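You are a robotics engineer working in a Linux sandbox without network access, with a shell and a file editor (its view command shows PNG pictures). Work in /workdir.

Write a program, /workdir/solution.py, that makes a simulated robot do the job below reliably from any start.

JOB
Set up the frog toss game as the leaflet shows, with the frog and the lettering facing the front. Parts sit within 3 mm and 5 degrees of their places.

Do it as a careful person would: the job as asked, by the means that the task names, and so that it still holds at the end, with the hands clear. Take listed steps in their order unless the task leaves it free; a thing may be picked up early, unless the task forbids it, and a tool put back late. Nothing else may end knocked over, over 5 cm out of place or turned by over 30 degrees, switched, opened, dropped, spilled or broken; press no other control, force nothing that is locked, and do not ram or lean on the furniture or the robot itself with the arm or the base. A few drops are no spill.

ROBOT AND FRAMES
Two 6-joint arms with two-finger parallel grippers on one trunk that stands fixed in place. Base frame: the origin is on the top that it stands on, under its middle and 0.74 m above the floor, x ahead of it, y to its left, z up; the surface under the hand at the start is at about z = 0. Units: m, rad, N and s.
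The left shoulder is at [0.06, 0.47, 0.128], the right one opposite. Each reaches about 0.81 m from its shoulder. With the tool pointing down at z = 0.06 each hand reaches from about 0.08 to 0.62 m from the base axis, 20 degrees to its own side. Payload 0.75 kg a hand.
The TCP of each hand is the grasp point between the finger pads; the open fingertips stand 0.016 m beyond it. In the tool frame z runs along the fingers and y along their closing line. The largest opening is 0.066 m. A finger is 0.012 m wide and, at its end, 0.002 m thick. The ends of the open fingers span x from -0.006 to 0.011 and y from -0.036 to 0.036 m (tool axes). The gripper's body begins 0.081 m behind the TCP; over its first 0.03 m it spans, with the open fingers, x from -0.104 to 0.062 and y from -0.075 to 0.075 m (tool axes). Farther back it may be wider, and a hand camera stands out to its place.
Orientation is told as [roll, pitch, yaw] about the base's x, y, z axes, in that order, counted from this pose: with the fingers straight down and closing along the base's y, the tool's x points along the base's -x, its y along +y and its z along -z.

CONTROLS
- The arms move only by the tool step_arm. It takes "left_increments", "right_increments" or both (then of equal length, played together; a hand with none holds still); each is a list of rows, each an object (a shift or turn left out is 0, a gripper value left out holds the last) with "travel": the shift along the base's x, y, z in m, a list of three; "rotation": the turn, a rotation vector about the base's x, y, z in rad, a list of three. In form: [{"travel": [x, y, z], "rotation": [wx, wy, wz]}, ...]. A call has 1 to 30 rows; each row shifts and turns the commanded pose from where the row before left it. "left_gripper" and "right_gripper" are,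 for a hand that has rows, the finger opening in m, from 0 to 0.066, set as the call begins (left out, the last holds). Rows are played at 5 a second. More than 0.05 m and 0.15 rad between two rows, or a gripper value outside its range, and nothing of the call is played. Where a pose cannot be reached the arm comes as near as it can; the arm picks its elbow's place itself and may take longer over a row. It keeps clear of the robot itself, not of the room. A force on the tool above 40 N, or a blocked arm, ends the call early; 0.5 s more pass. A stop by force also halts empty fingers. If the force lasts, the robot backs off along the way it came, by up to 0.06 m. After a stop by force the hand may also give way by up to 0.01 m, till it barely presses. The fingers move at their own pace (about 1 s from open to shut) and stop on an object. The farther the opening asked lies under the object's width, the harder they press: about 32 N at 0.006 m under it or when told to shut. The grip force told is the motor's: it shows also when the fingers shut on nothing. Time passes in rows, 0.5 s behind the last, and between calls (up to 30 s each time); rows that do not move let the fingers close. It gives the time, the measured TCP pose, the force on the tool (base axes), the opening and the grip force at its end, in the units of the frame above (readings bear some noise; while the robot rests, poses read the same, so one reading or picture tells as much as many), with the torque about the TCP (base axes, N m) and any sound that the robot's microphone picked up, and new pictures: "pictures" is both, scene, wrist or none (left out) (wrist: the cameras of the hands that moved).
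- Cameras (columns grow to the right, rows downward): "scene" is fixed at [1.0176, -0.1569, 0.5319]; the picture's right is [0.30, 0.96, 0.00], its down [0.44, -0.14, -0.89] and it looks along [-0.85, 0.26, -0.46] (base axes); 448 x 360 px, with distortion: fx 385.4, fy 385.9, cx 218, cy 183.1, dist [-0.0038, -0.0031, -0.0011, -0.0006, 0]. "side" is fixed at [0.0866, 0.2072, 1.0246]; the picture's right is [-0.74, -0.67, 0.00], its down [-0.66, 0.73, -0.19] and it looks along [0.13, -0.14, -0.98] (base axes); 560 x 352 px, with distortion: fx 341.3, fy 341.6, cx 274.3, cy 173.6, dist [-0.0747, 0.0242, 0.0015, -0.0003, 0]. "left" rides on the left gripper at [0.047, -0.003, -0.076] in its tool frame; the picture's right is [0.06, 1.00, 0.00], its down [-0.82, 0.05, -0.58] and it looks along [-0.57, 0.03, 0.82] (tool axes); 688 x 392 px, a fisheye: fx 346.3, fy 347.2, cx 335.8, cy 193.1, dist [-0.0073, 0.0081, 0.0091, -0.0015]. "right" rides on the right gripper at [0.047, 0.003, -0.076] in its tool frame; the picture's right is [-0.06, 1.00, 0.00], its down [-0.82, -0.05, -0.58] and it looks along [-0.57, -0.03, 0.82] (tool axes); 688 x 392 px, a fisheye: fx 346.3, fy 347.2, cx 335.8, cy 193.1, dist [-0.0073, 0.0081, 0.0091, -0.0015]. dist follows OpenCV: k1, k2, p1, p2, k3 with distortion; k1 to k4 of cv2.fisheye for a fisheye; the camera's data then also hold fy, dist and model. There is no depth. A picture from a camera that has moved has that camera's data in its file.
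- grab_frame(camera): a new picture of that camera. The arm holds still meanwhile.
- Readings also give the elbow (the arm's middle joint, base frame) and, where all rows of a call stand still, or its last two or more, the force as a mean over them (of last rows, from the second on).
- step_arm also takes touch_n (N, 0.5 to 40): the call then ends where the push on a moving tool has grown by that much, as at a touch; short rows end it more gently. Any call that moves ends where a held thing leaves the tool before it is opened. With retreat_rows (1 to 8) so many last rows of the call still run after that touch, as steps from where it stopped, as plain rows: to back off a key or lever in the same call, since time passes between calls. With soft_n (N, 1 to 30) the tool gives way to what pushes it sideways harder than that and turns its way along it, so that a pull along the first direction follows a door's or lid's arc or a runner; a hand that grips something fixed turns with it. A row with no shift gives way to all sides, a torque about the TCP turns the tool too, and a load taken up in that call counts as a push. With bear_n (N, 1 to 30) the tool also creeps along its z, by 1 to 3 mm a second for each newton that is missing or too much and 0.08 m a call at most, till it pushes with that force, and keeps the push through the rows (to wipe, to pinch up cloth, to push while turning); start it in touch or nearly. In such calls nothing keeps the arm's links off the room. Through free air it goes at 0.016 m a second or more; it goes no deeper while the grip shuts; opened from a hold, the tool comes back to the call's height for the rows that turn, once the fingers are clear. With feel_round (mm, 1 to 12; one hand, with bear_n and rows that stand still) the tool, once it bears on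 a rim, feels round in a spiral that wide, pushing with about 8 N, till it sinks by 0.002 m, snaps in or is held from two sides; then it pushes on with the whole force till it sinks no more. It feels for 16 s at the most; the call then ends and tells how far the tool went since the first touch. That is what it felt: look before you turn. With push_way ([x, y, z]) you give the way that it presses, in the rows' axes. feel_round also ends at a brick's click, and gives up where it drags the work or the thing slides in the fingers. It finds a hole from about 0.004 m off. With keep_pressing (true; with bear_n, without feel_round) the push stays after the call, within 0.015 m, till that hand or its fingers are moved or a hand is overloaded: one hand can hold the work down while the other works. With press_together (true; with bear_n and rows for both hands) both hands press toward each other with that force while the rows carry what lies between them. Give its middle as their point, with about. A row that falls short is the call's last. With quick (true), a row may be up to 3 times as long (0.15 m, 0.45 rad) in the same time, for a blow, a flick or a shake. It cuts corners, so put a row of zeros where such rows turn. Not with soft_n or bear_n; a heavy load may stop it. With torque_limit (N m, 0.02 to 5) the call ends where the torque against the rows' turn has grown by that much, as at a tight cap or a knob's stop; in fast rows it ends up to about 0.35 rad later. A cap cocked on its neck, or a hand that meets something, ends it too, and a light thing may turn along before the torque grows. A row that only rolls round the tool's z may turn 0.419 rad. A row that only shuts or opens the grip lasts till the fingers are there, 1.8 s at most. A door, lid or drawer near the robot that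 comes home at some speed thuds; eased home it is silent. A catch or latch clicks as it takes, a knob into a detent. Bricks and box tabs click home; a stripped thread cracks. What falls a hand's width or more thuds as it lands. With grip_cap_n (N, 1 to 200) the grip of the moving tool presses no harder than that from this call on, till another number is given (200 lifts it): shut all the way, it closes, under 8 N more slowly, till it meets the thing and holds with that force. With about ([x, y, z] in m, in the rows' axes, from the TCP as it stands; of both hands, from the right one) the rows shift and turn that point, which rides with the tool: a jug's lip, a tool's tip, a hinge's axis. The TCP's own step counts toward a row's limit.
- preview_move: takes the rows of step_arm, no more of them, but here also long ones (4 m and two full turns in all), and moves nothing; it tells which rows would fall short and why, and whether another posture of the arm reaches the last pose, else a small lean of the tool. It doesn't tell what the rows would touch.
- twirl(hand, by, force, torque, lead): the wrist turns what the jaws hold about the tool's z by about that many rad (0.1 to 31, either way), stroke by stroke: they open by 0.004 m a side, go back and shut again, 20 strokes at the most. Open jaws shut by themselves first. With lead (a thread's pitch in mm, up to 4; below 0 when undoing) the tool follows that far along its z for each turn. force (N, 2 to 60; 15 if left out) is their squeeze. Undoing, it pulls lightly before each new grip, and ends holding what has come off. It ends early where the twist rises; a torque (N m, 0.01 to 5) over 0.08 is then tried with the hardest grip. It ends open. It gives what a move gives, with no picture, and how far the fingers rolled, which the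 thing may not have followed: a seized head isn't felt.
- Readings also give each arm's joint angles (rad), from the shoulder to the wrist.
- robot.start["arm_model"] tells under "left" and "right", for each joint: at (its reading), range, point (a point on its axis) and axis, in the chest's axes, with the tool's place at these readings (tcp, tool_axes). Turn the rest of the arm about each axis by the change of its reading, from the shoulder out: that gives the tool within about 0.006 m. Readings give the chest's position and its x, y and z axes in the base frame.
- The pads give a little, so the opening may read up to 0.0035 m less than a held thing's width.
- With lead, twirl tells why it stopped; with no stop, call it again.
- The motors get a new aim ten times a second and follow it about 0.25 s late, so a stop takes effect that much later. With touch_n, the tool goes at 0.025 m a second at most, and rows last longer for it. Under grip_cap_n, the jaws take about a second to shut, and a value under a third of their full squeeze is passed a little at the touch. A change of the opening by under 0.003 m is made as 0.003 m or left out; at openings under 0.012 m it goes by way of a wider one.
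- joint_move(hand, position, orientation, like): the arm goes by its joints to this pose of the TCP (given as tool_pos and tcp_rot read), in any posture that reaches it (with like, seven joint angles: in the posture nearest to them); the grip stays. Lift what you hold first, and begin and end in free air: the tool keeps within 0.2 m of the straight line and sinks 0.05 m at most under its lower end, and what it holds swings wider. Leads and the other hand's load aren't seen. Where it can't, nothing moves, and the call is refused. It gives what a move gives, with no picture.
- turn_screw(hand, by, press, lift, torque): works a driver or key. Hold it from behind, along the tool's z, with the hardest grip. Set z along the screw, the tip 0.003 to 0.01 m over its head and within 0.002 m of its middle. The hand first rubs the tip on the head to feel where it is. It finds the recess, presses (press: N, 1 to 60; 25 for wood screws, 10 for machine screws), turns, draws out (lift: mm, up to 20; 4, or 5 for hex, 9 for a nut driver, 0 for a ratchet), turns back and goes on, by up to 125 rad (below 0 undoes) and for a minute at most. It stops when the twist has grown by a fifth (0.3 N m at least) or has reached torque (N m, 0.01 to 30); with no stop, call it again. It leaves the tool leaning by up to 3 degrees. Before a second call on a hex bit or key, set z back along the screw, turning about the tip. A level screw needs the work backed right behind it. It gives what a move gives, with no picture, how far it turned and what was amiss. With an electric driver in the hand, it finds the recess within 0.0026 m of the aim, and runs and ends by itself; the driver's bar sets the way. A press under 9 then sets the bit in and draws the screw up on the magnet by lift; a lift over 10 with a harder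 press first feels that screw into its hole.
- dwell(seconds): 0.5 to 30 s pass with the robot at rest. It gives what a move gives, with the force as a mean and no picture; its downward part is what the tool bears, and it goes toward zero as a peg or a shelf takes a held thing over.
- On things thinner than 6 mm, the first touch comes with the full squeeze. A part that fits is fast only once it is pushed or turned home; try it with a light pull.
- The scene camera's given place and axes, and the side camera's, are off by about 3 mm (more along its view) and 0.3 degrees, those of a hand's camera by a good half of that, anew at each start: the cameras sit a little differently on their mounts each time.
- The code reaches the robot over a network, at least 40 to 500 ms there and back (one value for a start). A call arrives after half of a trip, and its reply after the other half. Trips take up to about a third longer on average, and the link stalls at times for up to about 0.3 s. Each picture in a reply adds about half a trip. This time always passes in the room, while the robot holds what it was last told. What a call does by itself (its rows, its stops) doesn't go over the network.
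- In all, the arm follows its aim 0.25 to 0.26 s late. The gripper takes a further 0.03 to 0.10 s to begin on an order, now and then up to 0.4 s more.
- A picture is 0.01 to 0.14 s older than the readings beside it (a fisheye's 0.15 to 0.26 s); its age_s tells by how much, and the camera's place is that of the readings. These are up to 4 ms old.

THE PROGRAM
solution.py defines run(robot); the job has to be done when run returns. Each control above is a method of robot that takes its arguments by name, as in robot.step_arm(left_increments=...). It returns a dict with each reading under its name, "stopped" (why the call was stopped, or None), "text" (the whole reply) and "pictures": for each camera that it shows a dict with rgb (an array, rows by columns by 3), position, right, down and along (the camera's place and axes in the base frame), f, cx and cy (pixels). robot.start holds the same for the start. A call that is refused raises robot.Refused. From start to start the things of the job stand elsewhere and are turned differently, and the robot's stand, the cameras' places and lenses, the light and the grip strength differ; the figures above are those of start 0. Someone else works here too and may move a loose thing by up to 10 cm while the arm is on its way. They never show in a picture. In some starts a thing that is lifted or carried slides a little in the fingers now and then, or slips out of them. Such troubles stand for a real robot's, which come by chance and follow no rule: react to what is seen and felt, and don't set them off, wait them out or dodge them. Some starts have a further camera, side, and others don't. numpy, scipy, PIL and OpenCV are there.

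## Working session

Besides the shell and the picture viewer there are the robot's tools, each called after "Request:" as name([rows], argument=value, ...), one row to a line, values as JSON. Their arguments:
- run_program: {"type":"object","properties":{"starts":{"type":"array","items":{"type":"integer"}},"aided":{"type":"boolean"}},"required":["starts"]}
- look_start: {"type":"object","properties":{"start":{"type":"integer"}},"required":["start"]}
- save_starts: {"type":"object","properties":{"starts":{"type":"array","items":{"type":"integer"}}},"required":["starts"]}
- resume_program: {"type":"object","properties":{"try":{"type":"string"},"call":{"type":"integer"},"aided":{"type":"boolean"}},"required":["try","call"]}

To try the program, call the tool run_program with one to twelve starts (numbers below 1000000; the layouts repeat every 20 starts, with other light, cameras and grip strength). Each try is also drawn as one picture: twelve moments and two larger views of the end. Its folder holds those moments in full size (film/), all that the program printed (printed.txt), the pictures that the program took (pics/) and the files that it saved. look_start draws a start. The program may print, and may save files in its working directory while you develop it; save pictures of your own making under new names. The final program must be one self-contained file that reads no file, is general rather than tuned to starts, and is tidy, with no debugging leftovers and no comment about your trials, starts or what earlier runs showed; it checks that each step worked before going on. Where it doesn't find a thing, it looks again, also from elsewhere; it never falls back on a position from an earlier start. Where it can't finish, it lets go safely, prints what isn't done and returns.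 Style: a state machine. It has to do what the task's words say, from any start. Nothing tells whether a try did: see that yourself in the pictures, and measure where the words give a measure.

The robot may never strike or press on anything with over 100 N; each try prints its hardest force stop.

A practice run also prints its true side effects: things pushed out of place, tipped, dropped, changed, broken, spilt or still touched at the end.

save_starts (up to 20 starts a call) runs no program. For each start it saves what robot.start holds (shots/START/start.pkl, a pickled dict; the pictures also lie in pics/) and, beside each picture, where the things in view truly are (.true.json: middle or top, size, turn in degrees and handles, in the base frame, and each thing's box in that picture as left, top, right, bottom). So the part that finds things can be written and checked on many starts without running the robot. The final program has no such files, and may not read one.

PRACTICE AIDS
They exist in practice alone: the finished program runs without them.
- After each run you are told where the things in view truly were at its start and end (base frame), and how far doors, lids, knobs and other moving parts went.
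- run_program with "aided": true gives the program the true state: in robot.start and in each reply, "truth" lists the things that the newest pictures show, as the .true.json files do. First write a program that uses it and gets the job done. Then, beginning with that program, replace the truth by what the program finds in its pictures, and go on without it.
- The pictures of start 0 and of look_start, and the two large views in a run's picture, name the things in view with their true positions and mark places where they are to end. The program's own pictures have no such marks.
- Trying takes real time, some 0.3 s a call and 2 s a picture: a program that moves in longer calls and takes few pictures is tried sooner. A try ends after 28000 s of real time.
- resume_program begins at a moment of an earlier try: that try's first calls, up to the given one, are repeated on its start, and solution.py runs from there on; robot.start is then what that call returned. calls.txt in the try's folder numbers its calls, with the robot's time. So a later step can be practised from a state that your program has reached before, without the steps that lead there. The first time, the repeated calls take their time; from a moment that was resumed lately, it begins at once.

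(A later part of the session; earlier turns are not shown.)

```bash
cd /workdir && cat src/rig.py src/survey.py src/parts.py
```

```text
# ---------------------------------------------------------------- moving and looking

class Rig:
    """Drives the arms and takes pictures, and keeps the room up to date."""

    def __init__(self, robot, things):
        self.robot = robot
        self.arms = [Arm(side, robot.start) for side in ("left", "right")]
        self.room = Room(self.arms, things)

    def read(self, reply):
        for arm in self.arms:
            arm.read(reply)
            if arm.load:
                arm.load.T = arm.tool @ inv(arm.grasp)

    def view(self, arm, rgb):
        """A picture of a hand's camera, taken as the arms now stand."""
        view = View(rgb, arm.lens, arm.tool @ arm.mount, arm.blind())
        view.arm, view.reading = arm, arm.reading
        view.robot = self.room.other(arm).solids()
        return self.furnish([view])[0]

    def furnish(self, views):
        """Tell views where things are now known to stand."""
        for view in views:
            view.room = {**self.room.solids(), **view.robot}
            view.room.pop("unseen", None)
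        return views

    def put(self, thing, T):
        """Take note of a thing's pose, also in the hand that holds it."""
        thing.T = T
        for arm in self.arms:
            if arm.load is thing:
                arm.grasp = inv(T) @ arm.tool

    def take_aim(self, arm):
        """Make the controller's aim known again; the hand has to be in free air."""
        aim = arm.aim_for(arm.q, 0)
        T = arm.as_drawn(aim)
        try:
            self.read(self.robot.joint_move(
                hand=arm.side, position=T[:3, 3].tolist(), like=np.insert(aim * arm.signs, 2, 0).tolist(),
                orientation=Rotation.from_matrix(T[:3, :3] @ TOOL_DOWN).as_euler("xyz").tolist()))
            arm.aim = aim
        except self.robot.Refused:
            pass
        arm.aim_known = True

    def drive(self, paths, grips=None, rest=0, look=False, **options):
        """Play joint paths {arm: postures}, set openings {arm: m}; with look, return each moved hand's view."""
        rows = {arm: arm.rows(path) for arm, path in paths.items()}
        n = max(1, max(map(len, rows.values())) + rest + 2 * look)
        rows = {arm: r + [{}] * (n - len(r)) for arm, r in rows.items()}
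        calls = np.array_split(np.arange(n), (n + 29) // 30)
        for call in calls:
            order = {arm.side + "_increments": [r[k] for k in call] for arm, r in rows.items()}
            order.update({arm.side + "_gripper": float(opening) for arm, opening in (grips or {}).items()})
            if look and call is calls[-1]:
                order["pictures"] = "wrist"
            reply = self.robot.step_arm(**order, **options)
            self.read(reply)
            if reply["stopped"] or "out of reach" in reply["text"]:
                for arm in paths:
                    arm.lose_aim()
                raise Trouble(reply["stopped"] or "a pose was out of reach")
        return [self.view(arm, reply["pictures"][arm.side]["rgb"]) for arm in paths] if look else None

    def grip(self, arm, opening):
        if abs(opening - arm.opening) > 0.001:
            self.drive({arm: []}, {arm: opening})

    def look(self, arm):
        return self.view(arm, self.robot.grab_frame(camera=arm.side)["pictures"][arm.side]["rgb"])

    def rest_posture(self, arm):
        side = np.sign(arm.shoulder[1])
        return arm.solve(pose((0.25, 0.4 * side, 0.3), Rz(-0.3 * side) @ TOOL_DOWN))

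    def path(self, arm, goal):
        """Rows' postures of a free way to a goal; an empty other hand makes way if it has to."""
        corners = self.room.route(arm, goal)
        other = self.room.other(arm)
        if corners is None and not other.load and norm(other.goal - self.rest_posture(other)) > 0.01:
            way_out = self.room.route(other, self.rest_posture(other))
            if way_out is not None:
                self.drive({other: timed(other, way_out, 0.04)})
                corners = self.room.route(arm, goal)
        if corners is None:
            corners = self.room.route(arm, goal, margin=0.012)
        if corners is None:
            raise NoWay(f"no free way for the {arm.side} hand")
        return timed(arm, corners, 0.03 if arm.load else 0.04)

    def go(self, arm, goal, opening=None, look=False):
        """Travel through free air; the fingers go to an opening on the way."""
        if not arm.aim_known and self.room.gap(arm, arm.q)[0] > 0.02:
            self.take_aim(arm)
        was = arm.opening
        arm.opening = max(was, opening or 0)
        try:
            path = self.path(arm, goal)
        finally:
            arm.opening = was
        arm.trim *= 0.5
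        views = self.drive({arm: path}, None if opening is None else {arm: opening}, look=look)
        return views[0] if look else None

    def observe(self, arm, points, distances, liking, skip=(), dip=0.35):
        """Go where the open hand's camera sees some points well; its view, or None if it can't get there."""
        for q in self.room.viewpoints(arm, points, distances, liking, skip, not self.room.other(arm).load, dip=dip):
            try:
                return self.go(arm, q, WIDE, look=True)
            except NoWay:
                continue
        return None

    def park(self, arm):
        if norm(arm.goal - self.rest_posture(arm)) > 0.01:
            self.go(arm, self.rest_posture(arm))

    def line(self, arm, T, pace=0.008, **options):
        """Move the tool straight to a pose."""
        start = arm.at(arm.goal)
        change = twist(T, start)
        n = int(max(norm(change[:3]), 0.2 * norm(change[3:])) / pace) + 1
        path = arm.solve(between(start, T, np.arange(1, n + 1) / n))
        if arm.slack(path).min() < -0.09 or np.abs(np.diff([arm.goal, *path], axis=0)).max() > 0.4:
            raise NoWay(f"the {arm.side} hand can't move straight there")
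        return self.drive({arm: path}, **options)

    def settle(self, arm, T, tolerance, point=(0, 0, 0), tries=6):
        """Nudge the joints until a point of the tool is within a tolerance of where pose T puts it."""
        q = arm.solve(T)
        for attempt in range(tries + 1):
            miss = max(norm(apply(T, point) - apply(arm.tool, point)), 0.08 * angle(T, arm.tool))
            if miss < tolerance or attempt == tries:
                return miss
            arm.trim += 0.6 * np.clip(arm.goal - arm.q, -0.02, 0.02) * np.abs(arm.way)
            self.drive({arm: [q]})


# ---------------------------------------------------------------- calibrating the arms on the game table

class Calibration:
    """Finds, from pictures of the table, its place and how each arm differs from its drawing."""

    PICTURES = 6
    # How far off these may be: the joints' readings, the shoulder's pose, the camera's pose on the hand.
    LEEWAY = np.repeat([0.03, 0.003, 0.0045, 0.0004, 0.002], [6, 3, 3, 3, 3])

    def __init__(self, rig):
        self.rig, self.table = rig, rig.room.things["game table"]
        self.sightings, self.places, self.views = [], [], []
        self.mounts = {}

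    def run(self):
        rig = self.rig
        first = {arm: rig.robot.start["pictures"][arm.side]["rgb"] for arm in rig.arms}
        for arm in rig.arms:
            arm.find_mount([first[arm]])
            self.mounts[arm] = arm.mount
        self.add(rig.view(rig.arms[0], first[rig.arms[0]]))
        for arm in rig.arms:
            rig.take_aim(arm)
        for arm in rig.arms:
            rig.park(rig.room.other(arm))
            self.look_round(arm)
        for view in self.views:
            view.camera, view.doubt = view.arm.at(view.reading + view.arm.offset) @ view.arm.mount, spread(0.001, 0.004)
        return self.views

    def look_round(self, arm):
        """Take pictures of the table from postures that differ as much as they can."""
        pictures, used = [], [arm.q]

        def liking(toward, Q):
            novelty = norm((Q[:, None] - used) * [2, 1.5, 1.5, 1, 1, 0.5]).min(1)
            return 0.6 * np.minimum(novelty, 2) + 0.8 * np.minimum(toward[:, 2], 0.8)

        for _ in range(2 * self.PICTURES):
            T = flat(0.3, 0.05, 0, TOP) if self.table.T is None else self.table.T
            points = apply(T, TABLE.cloth[::53] + 0.003 * UP)
            view = self.rig.observe(arm, points, (0.26, 0.32), liking)
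            if view is None:
                break
            pictures.append(view.rgb)
            used.append(arm.q)
            self.add(view)
            if sum(s[0] is arm for s in self.sightings) >= self.PICTURES:
                arm.mount = self.mounts[arm]
                arm.find_mount(pictures)
                self.mounts[arm] = arm.mount
                self.adopt(*self.solve(self.sightings, self.places)[1:])
                return
        raise Trouble(f"the {arm.side} hand did not get to see the game table")

    def add(self, view):
        view.room, view.doubt = view.robot, spread(1e-5, 1e-5)
        self.views.append(view)
        found = search_table(view)
        if found is None:
            return
        view.doubt = spread(0.01, 0.03)
        found = fit(TABLE, found, spread(1e-5, 1e-5), [view], reaches=(3, 3))
        weight = np.linalg.cholesky(np.linalg.inv(0.35 * found.covariance[6:, 6:] + spread(0.0003, 0.001))).T
        seen = (view.arm, view.reading, inv(found.T) @ found.cameras[0], weight)
        # The table stands where it stood, unless the picture is much better explained by a new place.
        options = [(self.places + [(*found.T[:2, 3], yaw_of(found.T))], 60)] + [(self.places, 0)] * bool(self.places)
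        results = []
        for places, price in options:
            sightings = self.sightings + [(*seen, len(places) - 1)]
            cost, models, places = self.solve(sightings, places)
            results.append((cost + price, sightings, models, places))
        _, self.sightings, models, places = min(results, key=lambda result: result[0])
        self.adopt(models, places)

    def changed(self, arm, change):
        """Joint offsets, shoulder pose and camera mount."""
        return change[:6], moved(arm.drawn_base, change[6:9], change[9:12]), pose(change[12:15], rot(change[15:])) @ self.mounts[arm]

    def solve(self, sightings, places):
        """The cost, each arm's model and the table's places that fit the sightings best."""
        whose, readings, cameras, weights, where = (np.array(column) for column in zip(*sightings))

        def split(x):
            changes = x[:36].reshape(2, 18) * self.LEEWAY
            return {arm: self.changed(arm, c) for arm, c in zip(self.rig.arms, changes)}, x[36:].reshape(-1, 3) / 100

        def misfit(x):
            models, places = split(x)
            seen = np.array([flat(*place, TOP) for place in places])[where] @ cameras
            reckoned = seen.copy()
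            for arm, (offset, base, mount) in models.items():
                reckoned[whose == arm] = forward(base, readings[whose == arm] + offset)[0] @ mount
            return np.r_[x[:36], (weights @ twist(reckoned, seen)[..., None]).ravel()]

        result = least_squares(misfit, np.r_[np.zeros(36), 100 * np.ravel(places)], xtol=1e-5, ftol=1e-5)
        return (2 * result.cost, *split(result.x))

    def adopt(self, models, places):
        self.places = list(places)
        self.table.T = flat(*places[-1], TOP)
        for arm, model in models.items():
            arm.goal = arm.goal + model[0] - arm.offset
            arm.offset, arm.base, arm.mount = model


def search_table(view):
    """Where a view shows the game table, or None."""
    x, y, yaw = grid(np.arange(0.1, 0.5, 0.04), np.arange(-0.12, 0.26, 0.04), np.arange(24) * np.pi / 12)
    seeds = pose(np.stack([x, y, np.full(len(x), TOP)], 1), Rz(yaw))
    poses, _ = search([(GREEN, TABLE.cloth)], seeds, np.array([0.02, 0.02, 0.012, 0.06, 0.06, 0.12]), [view], 0.007, ["game table"])
    best = max((fit(TABLE, T, spread(0.02, 0.1), [view], "game table") for T in poses), key=lambda f: f.share)
    return best.T if best.good(0.8, 100) else None


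# ---------------------------------------------------------------- the parts, their places, and where to pinch them

BITE = np.array([0.005, 0, 0.014])


def pinch(centre, axis, width, cost=0.0, toward=None, within=90):
    """Grasps (tool pose, width, cost) that bite at a point and close along an axis, from all sides or from near one."""
    y = unit(axis)
    first = unit(toward) if toward is not None else np.eye(3)[np.argmin(np.abs(y) + [0.2, 0.1, 0])]
    grasps = []
    for turn in np.radians(np.arange(-180, 180, 15) if toward is None else np.arange(-within, within + 1, 15)):
        z = rot(y * turn) @ first
        for closing in (y, -y):
            R = np.stack([np.cross(closing, z), closing, z], 1)
            grasps.append((pose(np.array(centre) / 1000 - R @ BITE, R), width / 1000, cost))
    return grasps


X, Y, Z = np.eye(3)


def frog_grasps():
    grasps = [g for y in (-10, 2, 14) for g in pinch((0, y, 3.6), X, 44.4, abs(y) / 40)]
    grasps += [g for x in (-14, 0, 14) for g in pinch((x, 1.9, 3.6), Y, 46.6, 0.2 + abs(x) / 40)]
    return grasps + pinch((0, 0, -9), X, 14, 0.3) + pinch((0, 0, -9), Y, 14, 0.3)


def stand_grasps():
    grasps = []
    for s in (-1, 1):
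        for z in (16, 27):
            grasps += pinch((28 * s, 0, z), Y, 18) + pinch((28 * s, 0, z), X, 5.8, 0.3)
        grasps += pinch((28 * s, 0, -6), Y, 12, 0.6) + pinch((0, 22 * s, 1.9), Z, 3.8, 1, -s * Y, 60)
    return grasps + pinch((0, 0, 1.9), Y, 51.8, 1.5)


def wheel_grasps():
    grasps = []
    for quarter in np.arange(4) * np.pi / 2:
        R, blade = Rx(quarter), Rx(quarter + np.pi / 4)
        grasps += pinch(R @ (0, 0, 7), R @ Y, 27.5, 0, -R @ Z, 60) + pinch(blade @ (0, 0, 12), blade @ Y, 1.8, 0.8, -blade @ Z, 45)
        grasps += [g for s in (-1, 1) for g in pinch((29 * s, 0, 0), R @ Y, 4.6, 1.5, -s * X, 90) if quarter < 3]
    return grasps


def hoop_grasps():
    grasps = [g for a in np.radians([30, 60, 90, 120, 150])
              for g in pinch((22.5 * np.cos(a), 0, 15.9 + 22.5 * np.sin(a)), Y, 14, 0.5 * abs(np.cos(a)))]
    grasps += [g for s in (-1, 1) for g in pinch((24 * s, 0, 9), X, 8, 1) + pinch((24 * s, 0, 8), Y, 14, 0.8)]
    return grasps + pinch((0, 0, 9), X, 56, 0.8)


def wall_grasps(height, middle, tab, length):
    """height gives the top edge along x; middle is where the weight hangs."""
    grasps = [g for x in middle + np.array([-50, -25, 0, 25, 50]) for g in pinch((x, 0, height(x) - 24), Y, 9, 0, -Z, 60)]
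    grasps += pinch((middle, 0, 22), Y, 9, 0.5, Z, 45)
    return grasps + [g for s in (-1, 1) for g in pinch((s * tab, 0, -8), X, length, 2, Z, 90)]


class Part(Thing):
    """A piece of the game: the places on the table (in its frame) where it may go, and how it gets there.

    depth is how far it is lowered once it has met its slots; lead_in is how far it is held aside on the way down.
    """

    def __init__(self, name, body, grasps, places, stance, depth, twins=(), lead_in=(0, 0, 0)):
        super().__init__(name, body, twins)
        self.places, self.depth, self.lead_in = places, depth, np.array(lead_in)
        self.feet = np.array([(x, 0, -depth * (body is not WHEEL)) for x in (-stance, stance)])
        self.place, self.seated = None, False
        self.weight_at = body.skin(0.004).mean(0)
        G, widths, costs = (np.array(column) for column in zip(*grasps))
        clear = [gaps(apply(g, hand_points(w + 0.002))[None], [(body, np.eye(4))], desk=False)[0] > 0 for g, w in zip(G, widths)]
        self.grasps, self.widths, self.costs = G[clear], widths[clear], costs[clear]


def parts_in_order():
    """The leaflet's steps."""
    half = [Rz(np.pi)]
    spins = [Rz(b) @ Rx(a * np.pi / 2) for a in range(4) for b in (0, np.pi)][1:]
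    hoop_places = [flat(x, -0.048, 0) for x in (-0.078, 0.078)]
    side_places = [flat(x, 0, np.pi / 2) for x in (-0.126, 0.126)]
    side_grasps = wall_grasps(lambda x: 63.3 + 0.295 * x, 12, 60, 25)
    return [Part("frog", FROG, frog_grasps(), [flat(0, 0.045, 0)], 0.007, 0.0182),
            Part("mill stand", STAND, stand_grasps(), [flat(0, -0.048, 0)], 0.028, 0.0142, half),
            Part("mill wheel", WHEEL, wheel_grasps(), [flat(0, -0.048, 0, 0.0357)], 0.028, 0.015, spins),
            *[Part(f"{nth} hoop", HOOP, hoop_grasps(), hoop_places, 0.024, 0.014, half) for nth in ("first", "second")],
            Part("back wall", BACK, wall_grasps(lambda x: 129 - x * x / 460, 0, 70, 30), [flat(0, 0.104, 0)], 0.07, 0.0178),
            *[Part(f"{nth} side wall", SIDE, side_grasps, side_places, 0.06, 0.0178, lead_in=(0, -0.012, 0)) for nth in ("first", "second")]]
```

```bash
cd /workdir && cat src/plan.py src/scout.py src/x_dev.py lg.py build.sh ed.py
```

```text
# ---------------------------------------------------------------- choosing grasps

BACK_OFF = 0.035
LIFT = 0.045


class Choice:
    """A way to take a part: with which arm and grasp, how wide to open, and what it costs."""

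    def __init__(self, arm, grasp, width, opening, cost):
        self.arm, self.grasp, self.width, self.opening, self.cost = arm, grasp, width, opening, cost


class Planner:
    """Chooses how to take a part so that it can be put in its place, if need be by way of the other hand."""

    def __init__(self, room):
        self.room, self.table = room, room.things["game table"]
        spots_in_air = np.stack(grid((0.24, 0.33), (-0.1, 0, 0.1), (0.17, 0.23, 0.3)), 1)
        turns = np.vstack([Rz(np.arange(24) * np.pi / 12), Rotation.random(400, random_state=0).as_matrix()])
        self.meetings = pose(spots_in_air[:, None], turns[None]).reshape(-1, 4, 4)

    @staticmethod
    def strain(part, T, G):
        """A cost for the part's weight twisting it round the line between the fingertips."""
        lever = np.cross(part.weight_at - apply(G, BITE), G[..., :3, 1])
        return 20 * np.abs(np.sum(T[..., 2, :3] * lever, -1))

    def access(self, arm, part, T, G, widths, lift, alone=True):
        """For grasps of a part at a pose: the cost of getting in and out (inf if there is no way), and the best openings."""
        tools = T @ G
        stops = np.stack([tools @ pose(-back * UP) for back in (0, 0.007, 0.018, BACK_OFF)] + [moved(tools, lift)])
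        Q = arm.solve(stops)
        slack = arm.slack(Q).min(0)
        able = np.flatnonzero((slack > 0.03) & (np.abs(Q - Q[0]).max((0, 2)) < 0.7))
        obstacles = self.room.obstacles(arm, [part], alone)
        able = able[self.room.link_gap(arm, Q[0, able], obstacles) > 0.02] if len(able) else able
        gap, openings = np.zeros(len(G)), widths.copy()
        for width in np.unique(widths[able]):
            some = able[widths[able] == width]
            some = some[gaps(apply(tools[some], hand_points(width)), obstacles, reach=0.01) > 0.0005]
            some = some[gaps(apply(tools[some], palm_points()), obstacles, reach=0.01) > 0.006] if len(some) else some
            for opening in np.minimum(width + np.array([0.008, 0.013, 0.02]), WIDE) if len(some) else ():
                points = hand_points(opening)
                round_it = gaps(apply(stops[:4, some].reshape(-1, 4, 4), points), obstacles, reach=0.012).reshape(4, -1).min(0)
                itself = gaps(apply(stops[:4, some].reshape(-1, 4, 4), points), [(part.body, T)], False, 0.012).reshape(4, -1).min(0)
                here = 1 / (1 / np.maximum(round_it, 1e-6) + 0.7 / np.maximum(itself, 1e-6))
                openings[some] = np.where(here > gap[some], opening, openings[some])
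                gap[some] = np.maximum(here, gap[some])
        cost = 0.003 / np.maximum(gap, 1e-6) + 4 * np.maximum(0.25 - slack, 0) + self.strain(part, T, G)
        return np.where(gap > 0.0006, cost, np.inf), openings

    def placing(self, arm, part, G, widths):
        """For each grasp: the cost of putting the part in its place, the twin of the place to use, and the opening."""
        lift = (part.depth + 0.02) * UP + self.table.T[:3, :3] @ part.lead_in
        options = []
        for twin in part.twins:
            T = moved(self.table.T @ part.place @ twin, 0.002 * UP)
            cost, openings = self.access(arm, part, T, G, widths, lift)
            off_centre = norm((apply(T @ G, BITE) - T[:3, 3])[:, :2])
            options.append((cost + 1.5 * (1 + (T @ G)[:, 2, 2]) + 10 * off_centre, openings))
        costs, openings = (np.array(column) for column in zip(*options))
        best, each = costs.argmin(0), np.arange(len(G))
        return costs[best, each], best, openings[best, each]

    def choices(self, arm, part, costs, openings, count):
        order = np.argsort(costs)[:count]
        return [Choice(arm, part.grasps[k], part.widths[k], openings[k], costs[k]) for k in order if np.isfinite(costs[k])]

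    def takers(self, arm, part, for_place=True):
        """Grasps with which an arm might receive a part, the best first."""
        costs = part.costs + (self.placing(arm, part, part.grasps, part.widths)[0] if for_place else 0)
        return self.choices(arm, part, costs, np.minimum(part.widths + 0.016, WIDE), 60 if for_place else 400)

    def picks(self, part, arms):
        """Ways to take a part from where it is, the best first."""
        held = any(arm.load is part for arm in self.room.arms)
        direct, first_steps = [], []
        for arm in arms:
            costs, openings = self.access(arm, part, part.T, part.grasps, part.widths, (not held) * LIFT * UP, not held)
            costs += part.costs
            first_steps += self.choices(arm, part, costs, openings, 30)
            able = np.isfinite(costs)
            if able.any():
                costs[able] += self.placing(arm, part, part.grasps[able], part.widths[able])[0]
                direct += self.choices(arm, part, costs, openings, 6)
        first_steps.sort(key=lambda choice: choice.cost)
        by_two, takers = [], {}
        for choice in first_steps if not (held and direct) else ():
            if len(by_two) == 3 or any(other.cost < choice.cost + 4.5 for other in direct):
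                break
            other = self.room.other(choice.arm)
            takers.setdefault(other, None)
            takers[other] = takers[other] or self.takers(other, part)
            meeting = self.meeting(part, choice, takers[other])
            if meeting:
                by_two.append(Choice(choice.arm, choice.grasp, choice.width, choice.opening, choice.cost + meeting[1] + 2))
        return sorted(direct + by_two, key=lambda choice: choice.cost) or first_steps[:6]

    def comfort(self, part, choice):
        """The cost of holding a part so at each of the meeting poses, and the postures."""
        tools = self.meetings @ pose(-part.weight_at) @ choice.grasp
        Q, Q_back = choice.arm.solve(tools), choice.arm.solve(tools @ pose(-BACK_OFF * UP))
        slack = np.minimum(choice.arm.slack(Q), choice.arm.slack(Q_back))
        cost = 3 * np.maximum(0.4 - slack, 0) + self.strain(part, self.meetings, choice.grasp) + 2 * tools[:, 2, 3] - 0.4
        return np.where((slack > 0.08) & (np.abs(Q - Q_back).max(1) < 0.7), cost, np.inf), Q

    def meeting(self, part, giver, takers):
        """The giver's best posture for a hand-over to one of the takers, and the cost from there on; or None."""
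        room, found = self.room, []
        given, Q = self.comfort(part, giver)
        holding = [(hand_body(round(1000 * opening)), giver.grasp @ pose(-back * UP))
                   for opening, back in ((giver.width, 0), (giver.width + 0.012, 0), (giver.width + 0.012, 0.02))]
        for taker in takers:
            if len(found) == 3:
                break
            stops = taker.grasp @ pose(-np.outer((0, 0.015, BACK_OFF), UP))
            apart = gaps(apply(stops, hand_points(taker.opening)), holding, False, 0.015).min()
            if apart < 0.004:
                continue
            taken, P = self.comfort(part, taker)
            best = np.argsort(given + taken)[:40]
            best = best[np.isfinite((given + taken)[best])]
            if len(best):
                for choice, postures in ((giver, Q), (taker, P)):
                    best = best[room.gap(choice.arm, postures[best], WIDE, [part], alone=True, loaded=False) > 0.03] if len(best) else best
            for k in best:
                T = self.meetings[k] @ pose(-part.weight_at)
                ends = (giver.arm, Q[k]), (taker.arm, P[k])
                if (gaps(apply(T, part.points)[None], room.solids([part]).values())[0] > 0.03
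                        and all(room.link_gap(a, q[None], [(part.body, T), *b.solids(p, WIDE).values()])[0] > 0.03 for (a, q), (b, p) in (ends, ends[::-1]))):
                    found.append((Q[k], taker.cost + given[k] + taken[k] + 0.008 / apart))
                    break
        return min(found, key=lambda option: option[1], default=None)


# ---------------------------------------------------------------- finding things

def best_views(views, P, count, skip=()):
    rated = [view.sees(P, skip).mean() / (0.15 + norm(view.camera[:3, 3] - P.mean(0))) for view in views]
    return [views[k] for k in np.argsort(rated)[::-1][:count] if rated[k] > 0.3]


def planar(xs, ys, yaws, z=0.0):
    x, y, yaw = grid(xs, ys, yaws)
    return pose(np.stack([x, y, np.full(len(x), z)], 1), Rz(yaw))


class Holder(Thing):
    """A board, and the parts that come standing on it with their poses there."""

    def __init__(self, name, body, members, height, pixel):
        super().__init__(name, body)
        self.members, self.height, self.pixel = members, height, pixel
        self.paint = members[0][0].paint
        pieces = [(body, np.eye(4))] + [(part.body, T) for part, T in members]
        self.loaded = Body([(paint, apply(T, corners)) for piece, T in pieces for paint, corners in piece.hulls], step=0.004)


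def holders_of(parts):
    hoops = [part for part in parts if part.body is HOOP]
    walls = [part for part in parts if part.paint == RED]
    return [Holder("wall board", RACK, [(wall, flat(x, 0, np.pi / 2, 0.0268)) for wall, x in zip(walls, (-0.05, 0, 0.05))], 0.06, 0.008),
            Holder("target board", BOARD, [(hoop, flat(0.0425, y, 0, 0.023)) for hoop, y in zip(hoops, (0.005, 0.09))], 0.05, 0.004)]


class Scout:
    """Finds the things on the desk with the hand cameras."""

    # Stretches of the desk to look over: middle and half size. The later ones are for what the first did not show.
    SWEEPS = ([((0.27, -0.24, 0.02), (0.14, 0.1)), ((0.46, -0.22, 0.02), (0.1, 0.12)), ((0.58, -0.01, 0.13), (0.05, 0.15)),
               ((0.58, 0.18, 0.13), (0.05, 0.15)), ((0.32, 0.31, 0.06), (0.13, 0.07))],
              [((x, y, 0.03), (0.1, 0.1)) for y in (-0.33, -0.1, 0.1, 0.33) for x in (0.2, 0.42)])
    TURNS = Rotation.random(1500, random_state=0).as_matrix()

    def __init__(self, rig, parts, holders):
        self.rig, self.room, self.parts, self.holders = rig, rig.room, parts, holders
        self.leaflet = self.room.things["leaflet"]

    def free_arms(self, point):
        return sorted((arm for arm in self.rig.arms if not arm.load), key=lambda arm: norm(arm.shoulder - point))

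    def sweep(self, stretches):
        views, lean = [], 0.3 * self.room.random.normal(size=3)
        for (x, y, z), (a, b) in stretches:
            points = np.stack(grid(np.linspace(x - a, x + a, 4), np.linspace(y - b, y + b, 4), [z]), 1)
            wanted = 1.5 * unit([-1, 0, 0.7]) if z > 0.1 else UP + lean * (stretches is not self.SWEEPS[0])
            for arm in self.free_arms(points.mean(0)):
                view = self.rig.observe(arm, points, (0.3, 0.36), lambda toward, Q: toward @ wanted)
                if view:
                    views.append(view)
                    break
        return views

    def survey(self, views):
        """Find the leaflet and the boards, and roughly where the parts are."""
        for stretches in self.SWEEPS:
            views = views + self.sweep(stretches)
            for thing in [self.leaflet] + self.holders:
                if thing.T is None:
                    (self.find_leaflet if thing is self.leaflet else self.find_holder)(thing, self.rig.furnish(views))
            if all(thing.T is not None for thing in [self.leaflet] + self.holders):
                break
        else:
            raise Trouble("the leaflet or a board was not found")
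        del self.room.fixed["unseen"]
        for part in self.parts:
            if part.T is None:
                self.search(part, views, self.holders[1].centre)

    def find_leaflet(self, leaflet, views):
        views = best_views(views, np.stack(grid([0.55, 0.62], np.linspace(-0.15, 0.3, 6), [0.06, 0.16]), 1), 6)
        seeds = planar(np.arange(0.48, 0.8, 0.03), np.arange(-0.25, 0.4, 0.03), np.radians(np.arange(-130, -49, 10)))
        poses, scores = search(leaflet_pictures(), seeds, np.array([0.015, 0.015, 0, 0, 0, 0.08]), views, 0.008, count=3)
        if scores[0] > 5e-4:
            leaflet.T = poses[0]

    def find_holder(self, holder, views):
        points = np.vstack([apply(T, part.body.skin(holder.pixel, holder.paint)) for part, T in holder.members])
        middle, near = points.mean(0) * [1, 1, 0], np.arange(-0.06, 0.061, 0.02)
        for spot in spots(views, holder.paint, [holder.height])[:8]:
            some = best_views(views, spot + ball(20) * [0.07, 0.07, 0.02], 4)
            if not some:
                continue
            seeds = planar(spot[0] + near, spot[1] + near, np.arange(24) * np.pi / 12) @ pose(-middle)
            poses = search([(holder.paint, points)], seeds, np.array([0.012, 0.012, 0, 0, 0, 0.13]), some, holder.pixel, count=4)[0]
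            poses = [*poses, *(poses @ pose(middle, Rz(np.pi)) @ pose(-middle))]
            best = max((fit(holder.loaded, T, spread([0.01, 0.01, 0.001], [0.005, 0.005, 0.1]), some) for T in poses), key=lambda f: f.share)
            self.rig.note("holder", holder.name, best.share)
            if best.good(0.62):
                holder.T = best.T
                for part, T in holder.members:
                    part.T = holder.T @ T
                return

    def guesses(self, part, views, near):
        """Likely poses of a part, in batches, each with the views that show it best."""
        skip = [part.name]
        if part.paint == WHITE:
            seeds = planar(near[0] + np.arange(-0.126, 0.127, 0.014), near[1] + np.arange(-0.126, 0.127, 0.014), np.arange(12) * np.pi / 12)
            seeds = seeds[norm(seeds[:, :2, 3] - near[:2]) < 0.14]
            seeds[:, 2, 3] = self.room.heights(seeds[:, :3, 3], [part]) + WHEEL.high[2]
            some = best_views(views, seeds[::37, :3, 3] + 0.01 * UP, 3, skip)
            if some:
                layers = [(paint, WHEEL.skin(0.003, paint)) for paint in (WHITE, STEEL)]
                yield search(layers, seeds, np.array([0.007, 0.007, 0, 0, 0, 0.15]), some, 0.003, skip, part.twins, 10)[0], some
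            return
        pixel = 0.003 if part.body.radius < 0.08 else 0.008
        points = part.body.skin(pixel, part.paint)
        for spot in spots(views, part.paint, (0.02, 0.045, 0.085), skip)[:4]:
            some = best_views(views, spot + ball(20) * 0.4 * part.body.radius * [1, 1, 0.4], 3, skip)
            if some:
                seeds = pose(spot, self.TURNS) @ pose(-points.mean(0))
                yield search([(part.paint, points)], seeds, np.repeat([2.7 * pixel, 0.35], 3), some, pixel, skip, part.twins)[0], some

    def search(self, part, views, near):
        """Look for a part in any pose; it takes the best one found, which a closer look has to confirm."""
        found = []
        for poses, some in self.guesses(part, self.rig.furnish(views), near):
            found += [fit(part.body, T, spread(0.005, 0.2), some, part.name) for T in poses]
            if any(result.good(0.7) for result in found):
                break
        best = max((result for result in found if result.good(0.4, 15)), key=lambda result: result.share, default=None)
        self.rig.note("search", part.name, best and best.share)
        part.T = best and best.T
        return best is not None

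    def refit(self, part, views, doubt=spread(0.004, 0.1)):
        """Fit a part where it should be; the first view is the newest, and has to agree as well."""
        result = fit(part.body, part.T, doubt, self.rig.furnish(views), part.name)
        self.rig.note("refit", part.name, result.share, result.matched, result.expected, 1000 * twist(result.T, part.T))
        if not result.good(0.62) or result.matched[0] < 0.5 * result.expected[0] - 5:
            return False
        self.rig.put(part, result.T)
        part.doubt = result.covariance[:6, :6]
        return True

    def close_views(self, part, count):
        """Pictures of a part from near by and from different sides, the newest first."""
        points, reach = apply(part.T, part.points), 0.115 + part.body.radius
        views, used = [], []

        def liking(toward, Q):
            return np.minimum(toward[:, 2], 0.7) + (1.2 * np.minimum(norm(toward[:, None] - used).min(1), 1) if used else 0)

        for arm in self.free_arms(part.centre):
            while len(views) < count:
                view = self.rig.observe(arm, points, (reach, reach + 0.04), liking, [part])
                if view is None:
                    break
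                views.insert(0, view)
                used.append(unit(view.camera[:3, 3] - part.centre))
        return views

    def find(self, part):
        """Learn a part's pose from close views, which are returned; look further afield if it isn't where it was."""
        near = self.holders[1].centre if part.T is None else part.centre
        for attempt in range(6):
            if part.T is None and not self.search(part, self.sweep(self.SWEEPS[attempt % 2]), near):
                continue
            views = self.close_views(part, 3 if part.paint != RED and part.body is not HOOP else 2)
            if views and self.refit(part, views):
                return views
            seen = part.centre
            if not views or not self.search(part, views, seen):
                part.T = None
            elif norm(part.centre - seen) < 0.02 and self.refit(part, views):
                return views
        raise Trouble(f"the {part.name} was not found")


import pickle, time, traceback, copy
np.set_printoptions(precision=1, suppress=True, linewidth=220, floatmode="fixed")
LOG, TEXT = [], []


class Spy:
    def __init__(self, robot):
        self.robot, self.start, self.Refused = robot, robot.start, robot.Refused
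        self.truth, self.calls, self.time = {}, 0, 0
        self.note(robot.start)

    def note(self, r):
        for n in {t["name"] for t in r.get("truth") or []}:
            self.truth[n] = [t for t in r["truth"] if t["name"] == n]
        self.time = r.get("time") or self.time
        if r.get("stopped") or "sound" in r.get("text", "").lower() and self.calls:
            note(None, "REPLY", r.get("stopped"), [l for l in r["text"].split("\n") if "sound" in l.lower()])

    def __getattr__(self, name):
        def call(**k):
            self.calls += 1
            r = getattr(self.robot, name)(**k)
            self.note(r)
            return r
        return call


def note(self, *a):
    def f(x):
        if isinstance(x, (float, np.floating)):
            return "%.3g" % x
        if isinstance(x, list):
            return " ".join(map(f, x))
        if isinstance(x, np.ndarray) and x.dtype.kind == "f":
            return "[" + " ".join("%.1f" % v for v in x.ravel()) + "]"
        return str(x)
    TEXT.append("%4.0f c%d p%d " % (SPY.time, SPY.calls, len(LOG)) + " ".join(map(f, a)))


Rig.note = note
_view = Rig.view


def view(self, arm, rgb):
    v = _view(self, arm, rgb)
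    v.index = len(LOG)
    LOG.append(dict(jpg=cv2.imencode(".png", rgb)[1], side=arm.side, camera=v.camera, reading=arm.reading, q=[a.q for a in self.arms], openings=[a.opening for a in self.arms],
                    things={n: t.T for n, t in self.room.things.items()}, load=[a.load and a.load.name for a in self.arms], truth=copy.deepcopy(SPY.truth), time=SPY.time,
                    tag=([l for l in TEXT if "STATE" in l] or [""])[-1].split("STATE")[-1]))
    return v


Rig.view = view


def run(robot):
    global SPY
    LOG.clear(); TEXT.clear()
    SPY = Spy.__new__(Spy); SPY.__init__(robot)
    job = Job(SPY)
    try:
        job.run()
    except Exception:
        print(traceback.format_exc()[-700:])
        TEXT.append(traceback.format_exc())
    print("time %.0f cpu %.0f calls %d pictures %d" % (SPY.time, time.process_time(), SPY.calls, len(LOG)))
    rig = job.rig
    open("notes.txt", "w").write("\n".join(TEXT) + "\n")
    pickle.dump(dict(log=LOG, start=dict(robot.start), base=[a.base for a in rig.arms], offset=[a.offset for a in rig.arms], mount=[a.mount for a in rig.arms]), open("log.pkl", "wb"))
# tools for the logs of x_dev runs
from off import *
import sys,time
exec(''.join(open('/workdir/src/'+f+'.py').read() for f in ('parts','plan','scout','hands','job')))
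Rig.note=lambda *a:None
def openlog(d):
    if not os.path.isdir(d): d=sorted(glob.glob(f'runs/*{d}'))[-1]
    D=pickle.load(open(d+'/log.pkl','rb'));job=Job(Fake(D['start']));job.room.fixed.pop('unseen')
    for a,o,b,m in zip(job.rig.arms,D['offset'],D['base'],D['mount']): a.offset,a.base,a.mount=o,b,m
    job.D=D;return job
def at(job,k):
    d=job.D['log'][k];rig=job.rig
    for n,T in d['things'].items(): job.room.things[n].T=T
    for a,q,o,l in zip(rig.arms,d['q'],d['openings'],d['load']):
        a.reading=q-a.offset;a.goal=a.q;a.opening=o;a.load=l and job.room.things[l]
        if l: a.grasp=inv(a.load.T)@a.tool
    v=rig.view(rig.arms[d['side']=='right'],cv2.imdecode(d['jpg'],1));v.tag=d['tag'];return v
def snap(v,reaches=(8,5,3,3)):
    "correct the camera by the table"
    v.doubt=spread(.002,.008);F=fit(TABLE,v.room['game table'][1],spread(1e-5,1e-5),[v],'game table',reaches);v.camera=F.cameras[0];v.doubt=F.covariance[6:,6:];return v
if __name__=='__main__':
    # lg.py run scale cols size k k k ... ; size 0 = whole picture
    job=openlog(sys.argv[1]);sc=float(sys.argv[2]);size=int(sys.argv[4]);ims=[]
    for k in sys.argv[5:]:
        bare=k.endswith('b');k=int(k.rstrip('b'));v=at(job,k);name=' '.join(v.tag.split()[1:]);t=job.room.things.get(name)
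        ok=t is not None and t.T is not None
        im=draw(v,[(t.body,t.T,name)] if ok and not bare else [],sc,t.centre if ok and size else None,size,gamma=.8)
        cv2.putText(im,f'{k}{v.tag} {v.arm.side[0]}',(3,12),0,.45,(0,255,255),1);ims.append(im)
    mont(ims,'v/a.png',cols=int(sys.argv[3]))
#!/bin/bash
# usage: build.sh extra modules...
cd /workdir/src
out=""
for m in kin cam body fit shapes search arm room rig survey parts plan scout hands job "$@"; do out="$out $m.py"; done
cat $out > ../solution.py
python -c "import ast;ast.parse(open('/workdir/solution.py').read())"
#!/usr/bin/env python
"""usage: ed.py <<< '@@ file\nold\n=>\nnew\n@@ file ...'"""
import sys,re
for block in re.split(r'^@@ ',sys.stdin.read(),flags=re.M)[1:]:
    name,rest=block.split('\n',1)
    old,new=re.split(r'^=>\n',rest,flags=re.M)
    path='/workdir/src/'+name.strip()+'.py' if '.' not in name else '/workdir/'+name.strip()
    s=open(path).read()
    if s.count(old)!=1: old,new=old.rstrip('\n'),new.rstrip('\n')
    if s.count(old)!=1: print('FAILED',name,s.count(old),old[:80]);continue
    open(path,'w').write(s.replace(old,new))
```

```bash
cd /workdir && cat off.py | head -60; for s in 3 4 5; do echo == $s; tail -12 runs/016_start$s/notes.txt | cut -c1-260; done; python lg.py 016_start3 3 2 170 74 75 74b 75b
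```

```text
from mt import *
class Fake:
    Refused=Exception
    def __init__(s,start): s.start=start
def run_dir(s):
    return sorted(d for d in glob.glob(f'runs/0*_start{s}') if int(d[5:8])>=12 and int(d[5:8])<=16 and os.path.exists(d+'/log.pkl'))[-1]
def set_arms(rig,D,d):
    for a,q,o in zip(rig.arms,d['q'],D['offset']): a.reading=q-o;a.goal=a.q
    arm=rig.arms[d['side']=='right'];arm.reading=d['reading'];arm.goal=arm.q
    return arm
def view_of(rig,D,d):
    return rig.view(set_arms(rig,D,d),d['rgb'])
def load(s,things=None):
    D=pickle.load(open(run_dir(s)+'/log.pkl','rb'))
    rig=Rig(Fake(D['start']),things or [Thing('game table',TABLE)])
    f=f'v/cal_{run_dir(s)[5:]}.pkl'
    if not os.path.exists(f):
        cal=Calibration(rig)
        for a in rig.arms: a.find_mount([d['rgb'] for d in D['log'] if d['side']==a.side and d['tag']=='cal']);cal.mounts[a]=a.mount
        for d in D['log']:
            if d['tag']=='cal': cal.add(view_of(rig,D,d))
        pickle.dump(([(a.offset,a.base,a.mount) for a in rig.arms],cal.table.T,cal.solve(cal.sightings,cal.places)[0],len(cal.sightings),len(cal.places)),open(f,'wb'))
    M,T,*D['info']=pickle.load(open(f,'rb'))
    for a,m in zip(rig.arms,M): a.offset,a.base,a.mount=m;a._blinds={}
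    rig.room.things['game table'].T=T
    t=D['log'][-1]['truth']['game table'][0];D['fix']=T@inv(flat(*t['centre'][:2],np.radians(t['yaw']),TOP))
    return D,rig
if __name__=='__main__':
    import sys
    for s in range(int(sys.argv[1]),int(sys.argv[2])):
        D,rig=load(s);T=rig.room.things['game table'].T;print(s,D['info'],(twist(T,inv(D['fix'])@T)*1e3).round(1),[(twist(a.base,a.drawn_base)*1e3).round(1) for a in rig.arms])
== 3
 316 c132 p70 STATE pick first hoop
 316 c132 p70 choice right 0.014 0.034 1.14 [0.0 0.0 38.4] [0.5 0.0 -0.9]
 325 c134 p71 refit first hoop 0.703 [49 67 83] [ 69  99 115] [0.2 0.2 -0.2 -2.1 -1.8 -0.7]
 331 c140 p72 closed first hoop 0.00052 0.014 0.0129 [0.3 -0.1 0.8 -0.5 3.0 5.4]
 334 c142 p73 refit first hoop 0.455 [20] [44] [0.4 1.1 -0.7 45.8 -10.5 -5.5]
 334 c142 p73 STATE carry first hoop
 334 c142 p73 placing 0.671
 346 c144 p73 STATE insert first hoop
 349 c147 p76 table 0.875 [184 123] [0.2 0.1 -0.0 -0.0 -0.0 -0.3] [-0.1 -0.1 0.6 -1.2 1.5 -0.0] [-0.1 -0.0 0.5 2.0 -1.2 -0.1]
 349 c147 p76 refit first hoop 0.594 [49 27] [83 45] [-0.2 0.6 0.4 10.8 1.9 -1.4]
 349 c147 p76 refit first hoop 0.594 [49 27] [83 45] [-0.3 0.6 0.4 11.7 2.1 -1.4]
 349 c147 p76 STATE recover first hoop
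== 4
 393 c173 p82 STATE pick first hoop
 393 c173 p82 choice right 0.014 0.034 1.4 [0.0 0.0 38.4] [-0.7 0.0 -0.7]
 400 c175 p83 refit first hoop 0.707 [60 73 84] [105 109  93] [0.0 0.5 -0.6 1.4 5.4 -5.4]
 405 c180 p84 closed first hoop 0.000801 0.014 0.0133 [-0.4 -0.5 -0.8 -1.5 2.3 1.6]
 407 c182 p85 refit first hoop 0.588 [47] [80] [0.1 -0.4 0.3 -25.9 -10.3 24.4]
 407 c182 p85 STATE carry first hoop
 407 c182 p85 placing 0.946
 414 c183 p85 STATE insert first hoop
 417 c186 p88 table 0.858 [149  92] [-0.1 -0.0 -0.0 -0.0 -0.0 -0.1] [-0.2 0.3 0.1 1.3 0.1 -1.3] [0.4 -0.3 0.0 1.2 1.0 0.3]
 417 c186 p88 refit first hoop 0.589 [59 40] [87 81] [1.9 0.8 2.0 21.4 -13.7 -22.6]
 417 c186 p88 refit first hoop 0.571 [61 40] [87 90] [2.2 1.1 2.2 23.0 -17.1 -28.1]
 417 c186 p88 STATE recover first hoop
== 5
 170 c49 p28 closed frog 0.00237 0.0444 0.0456 [2.0 -0.0 1.9 -2.8 -4.1 1.5]
 172 c52 p29 refit frog 0.786 [66] [84] [0.1 -0.0 0.0 -0.7 -20.0 2.3]
 172 c52 p29 STATE carry frog
 172 c52 p29 placing 1
 182 c54 p29 STATE insert frog
 187 c57 p32 table 0.959 [261 132] [0.0 -0.1 -0.0 0.0 0.0 -0.2] [-0.1 0.3 0.1 -0.9 -0.9 0.2] [0.1 -0.1 0.5 0.7 0.3 0.9]
 187 c57 p32 refit frog 0.684 [53 66] [86 88] [-0.2 -0.0 0.5 -3.0 0.3 2.7]
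 187 c57 p32 above [-2.1 0.2 32.2 -2.1 0.3 32.1] [9.4 6.5 6.4] q [-1.3 -11.2 -3.5 -4.0 1.4 2.7] [-0.1 -0.6 -1.0] sd [0.1 0.1 0.1]
 190 c61 p34 table 0.961 [248 122] [-0.0 0.1 -0.0 0.0 0.0 0.2] [0.2 0.1 -0.3 -1.3 0.2 -0.2] [-0.2 -0.2 0.4 0.0 -0.5 -0.1]
 190 c61 p34 refit frog 0.605 [42 62] [85 87] [-0.1 -0.2 -0.0 -1.9 17.5 -4.4]
 190 c61 p34 refit frog 0.605 [42 62] [85 87] [-0.1 -0.2 -0.0 -1.3 16.5 -6.5]
 190 c61 p34 STATE recover frog
```

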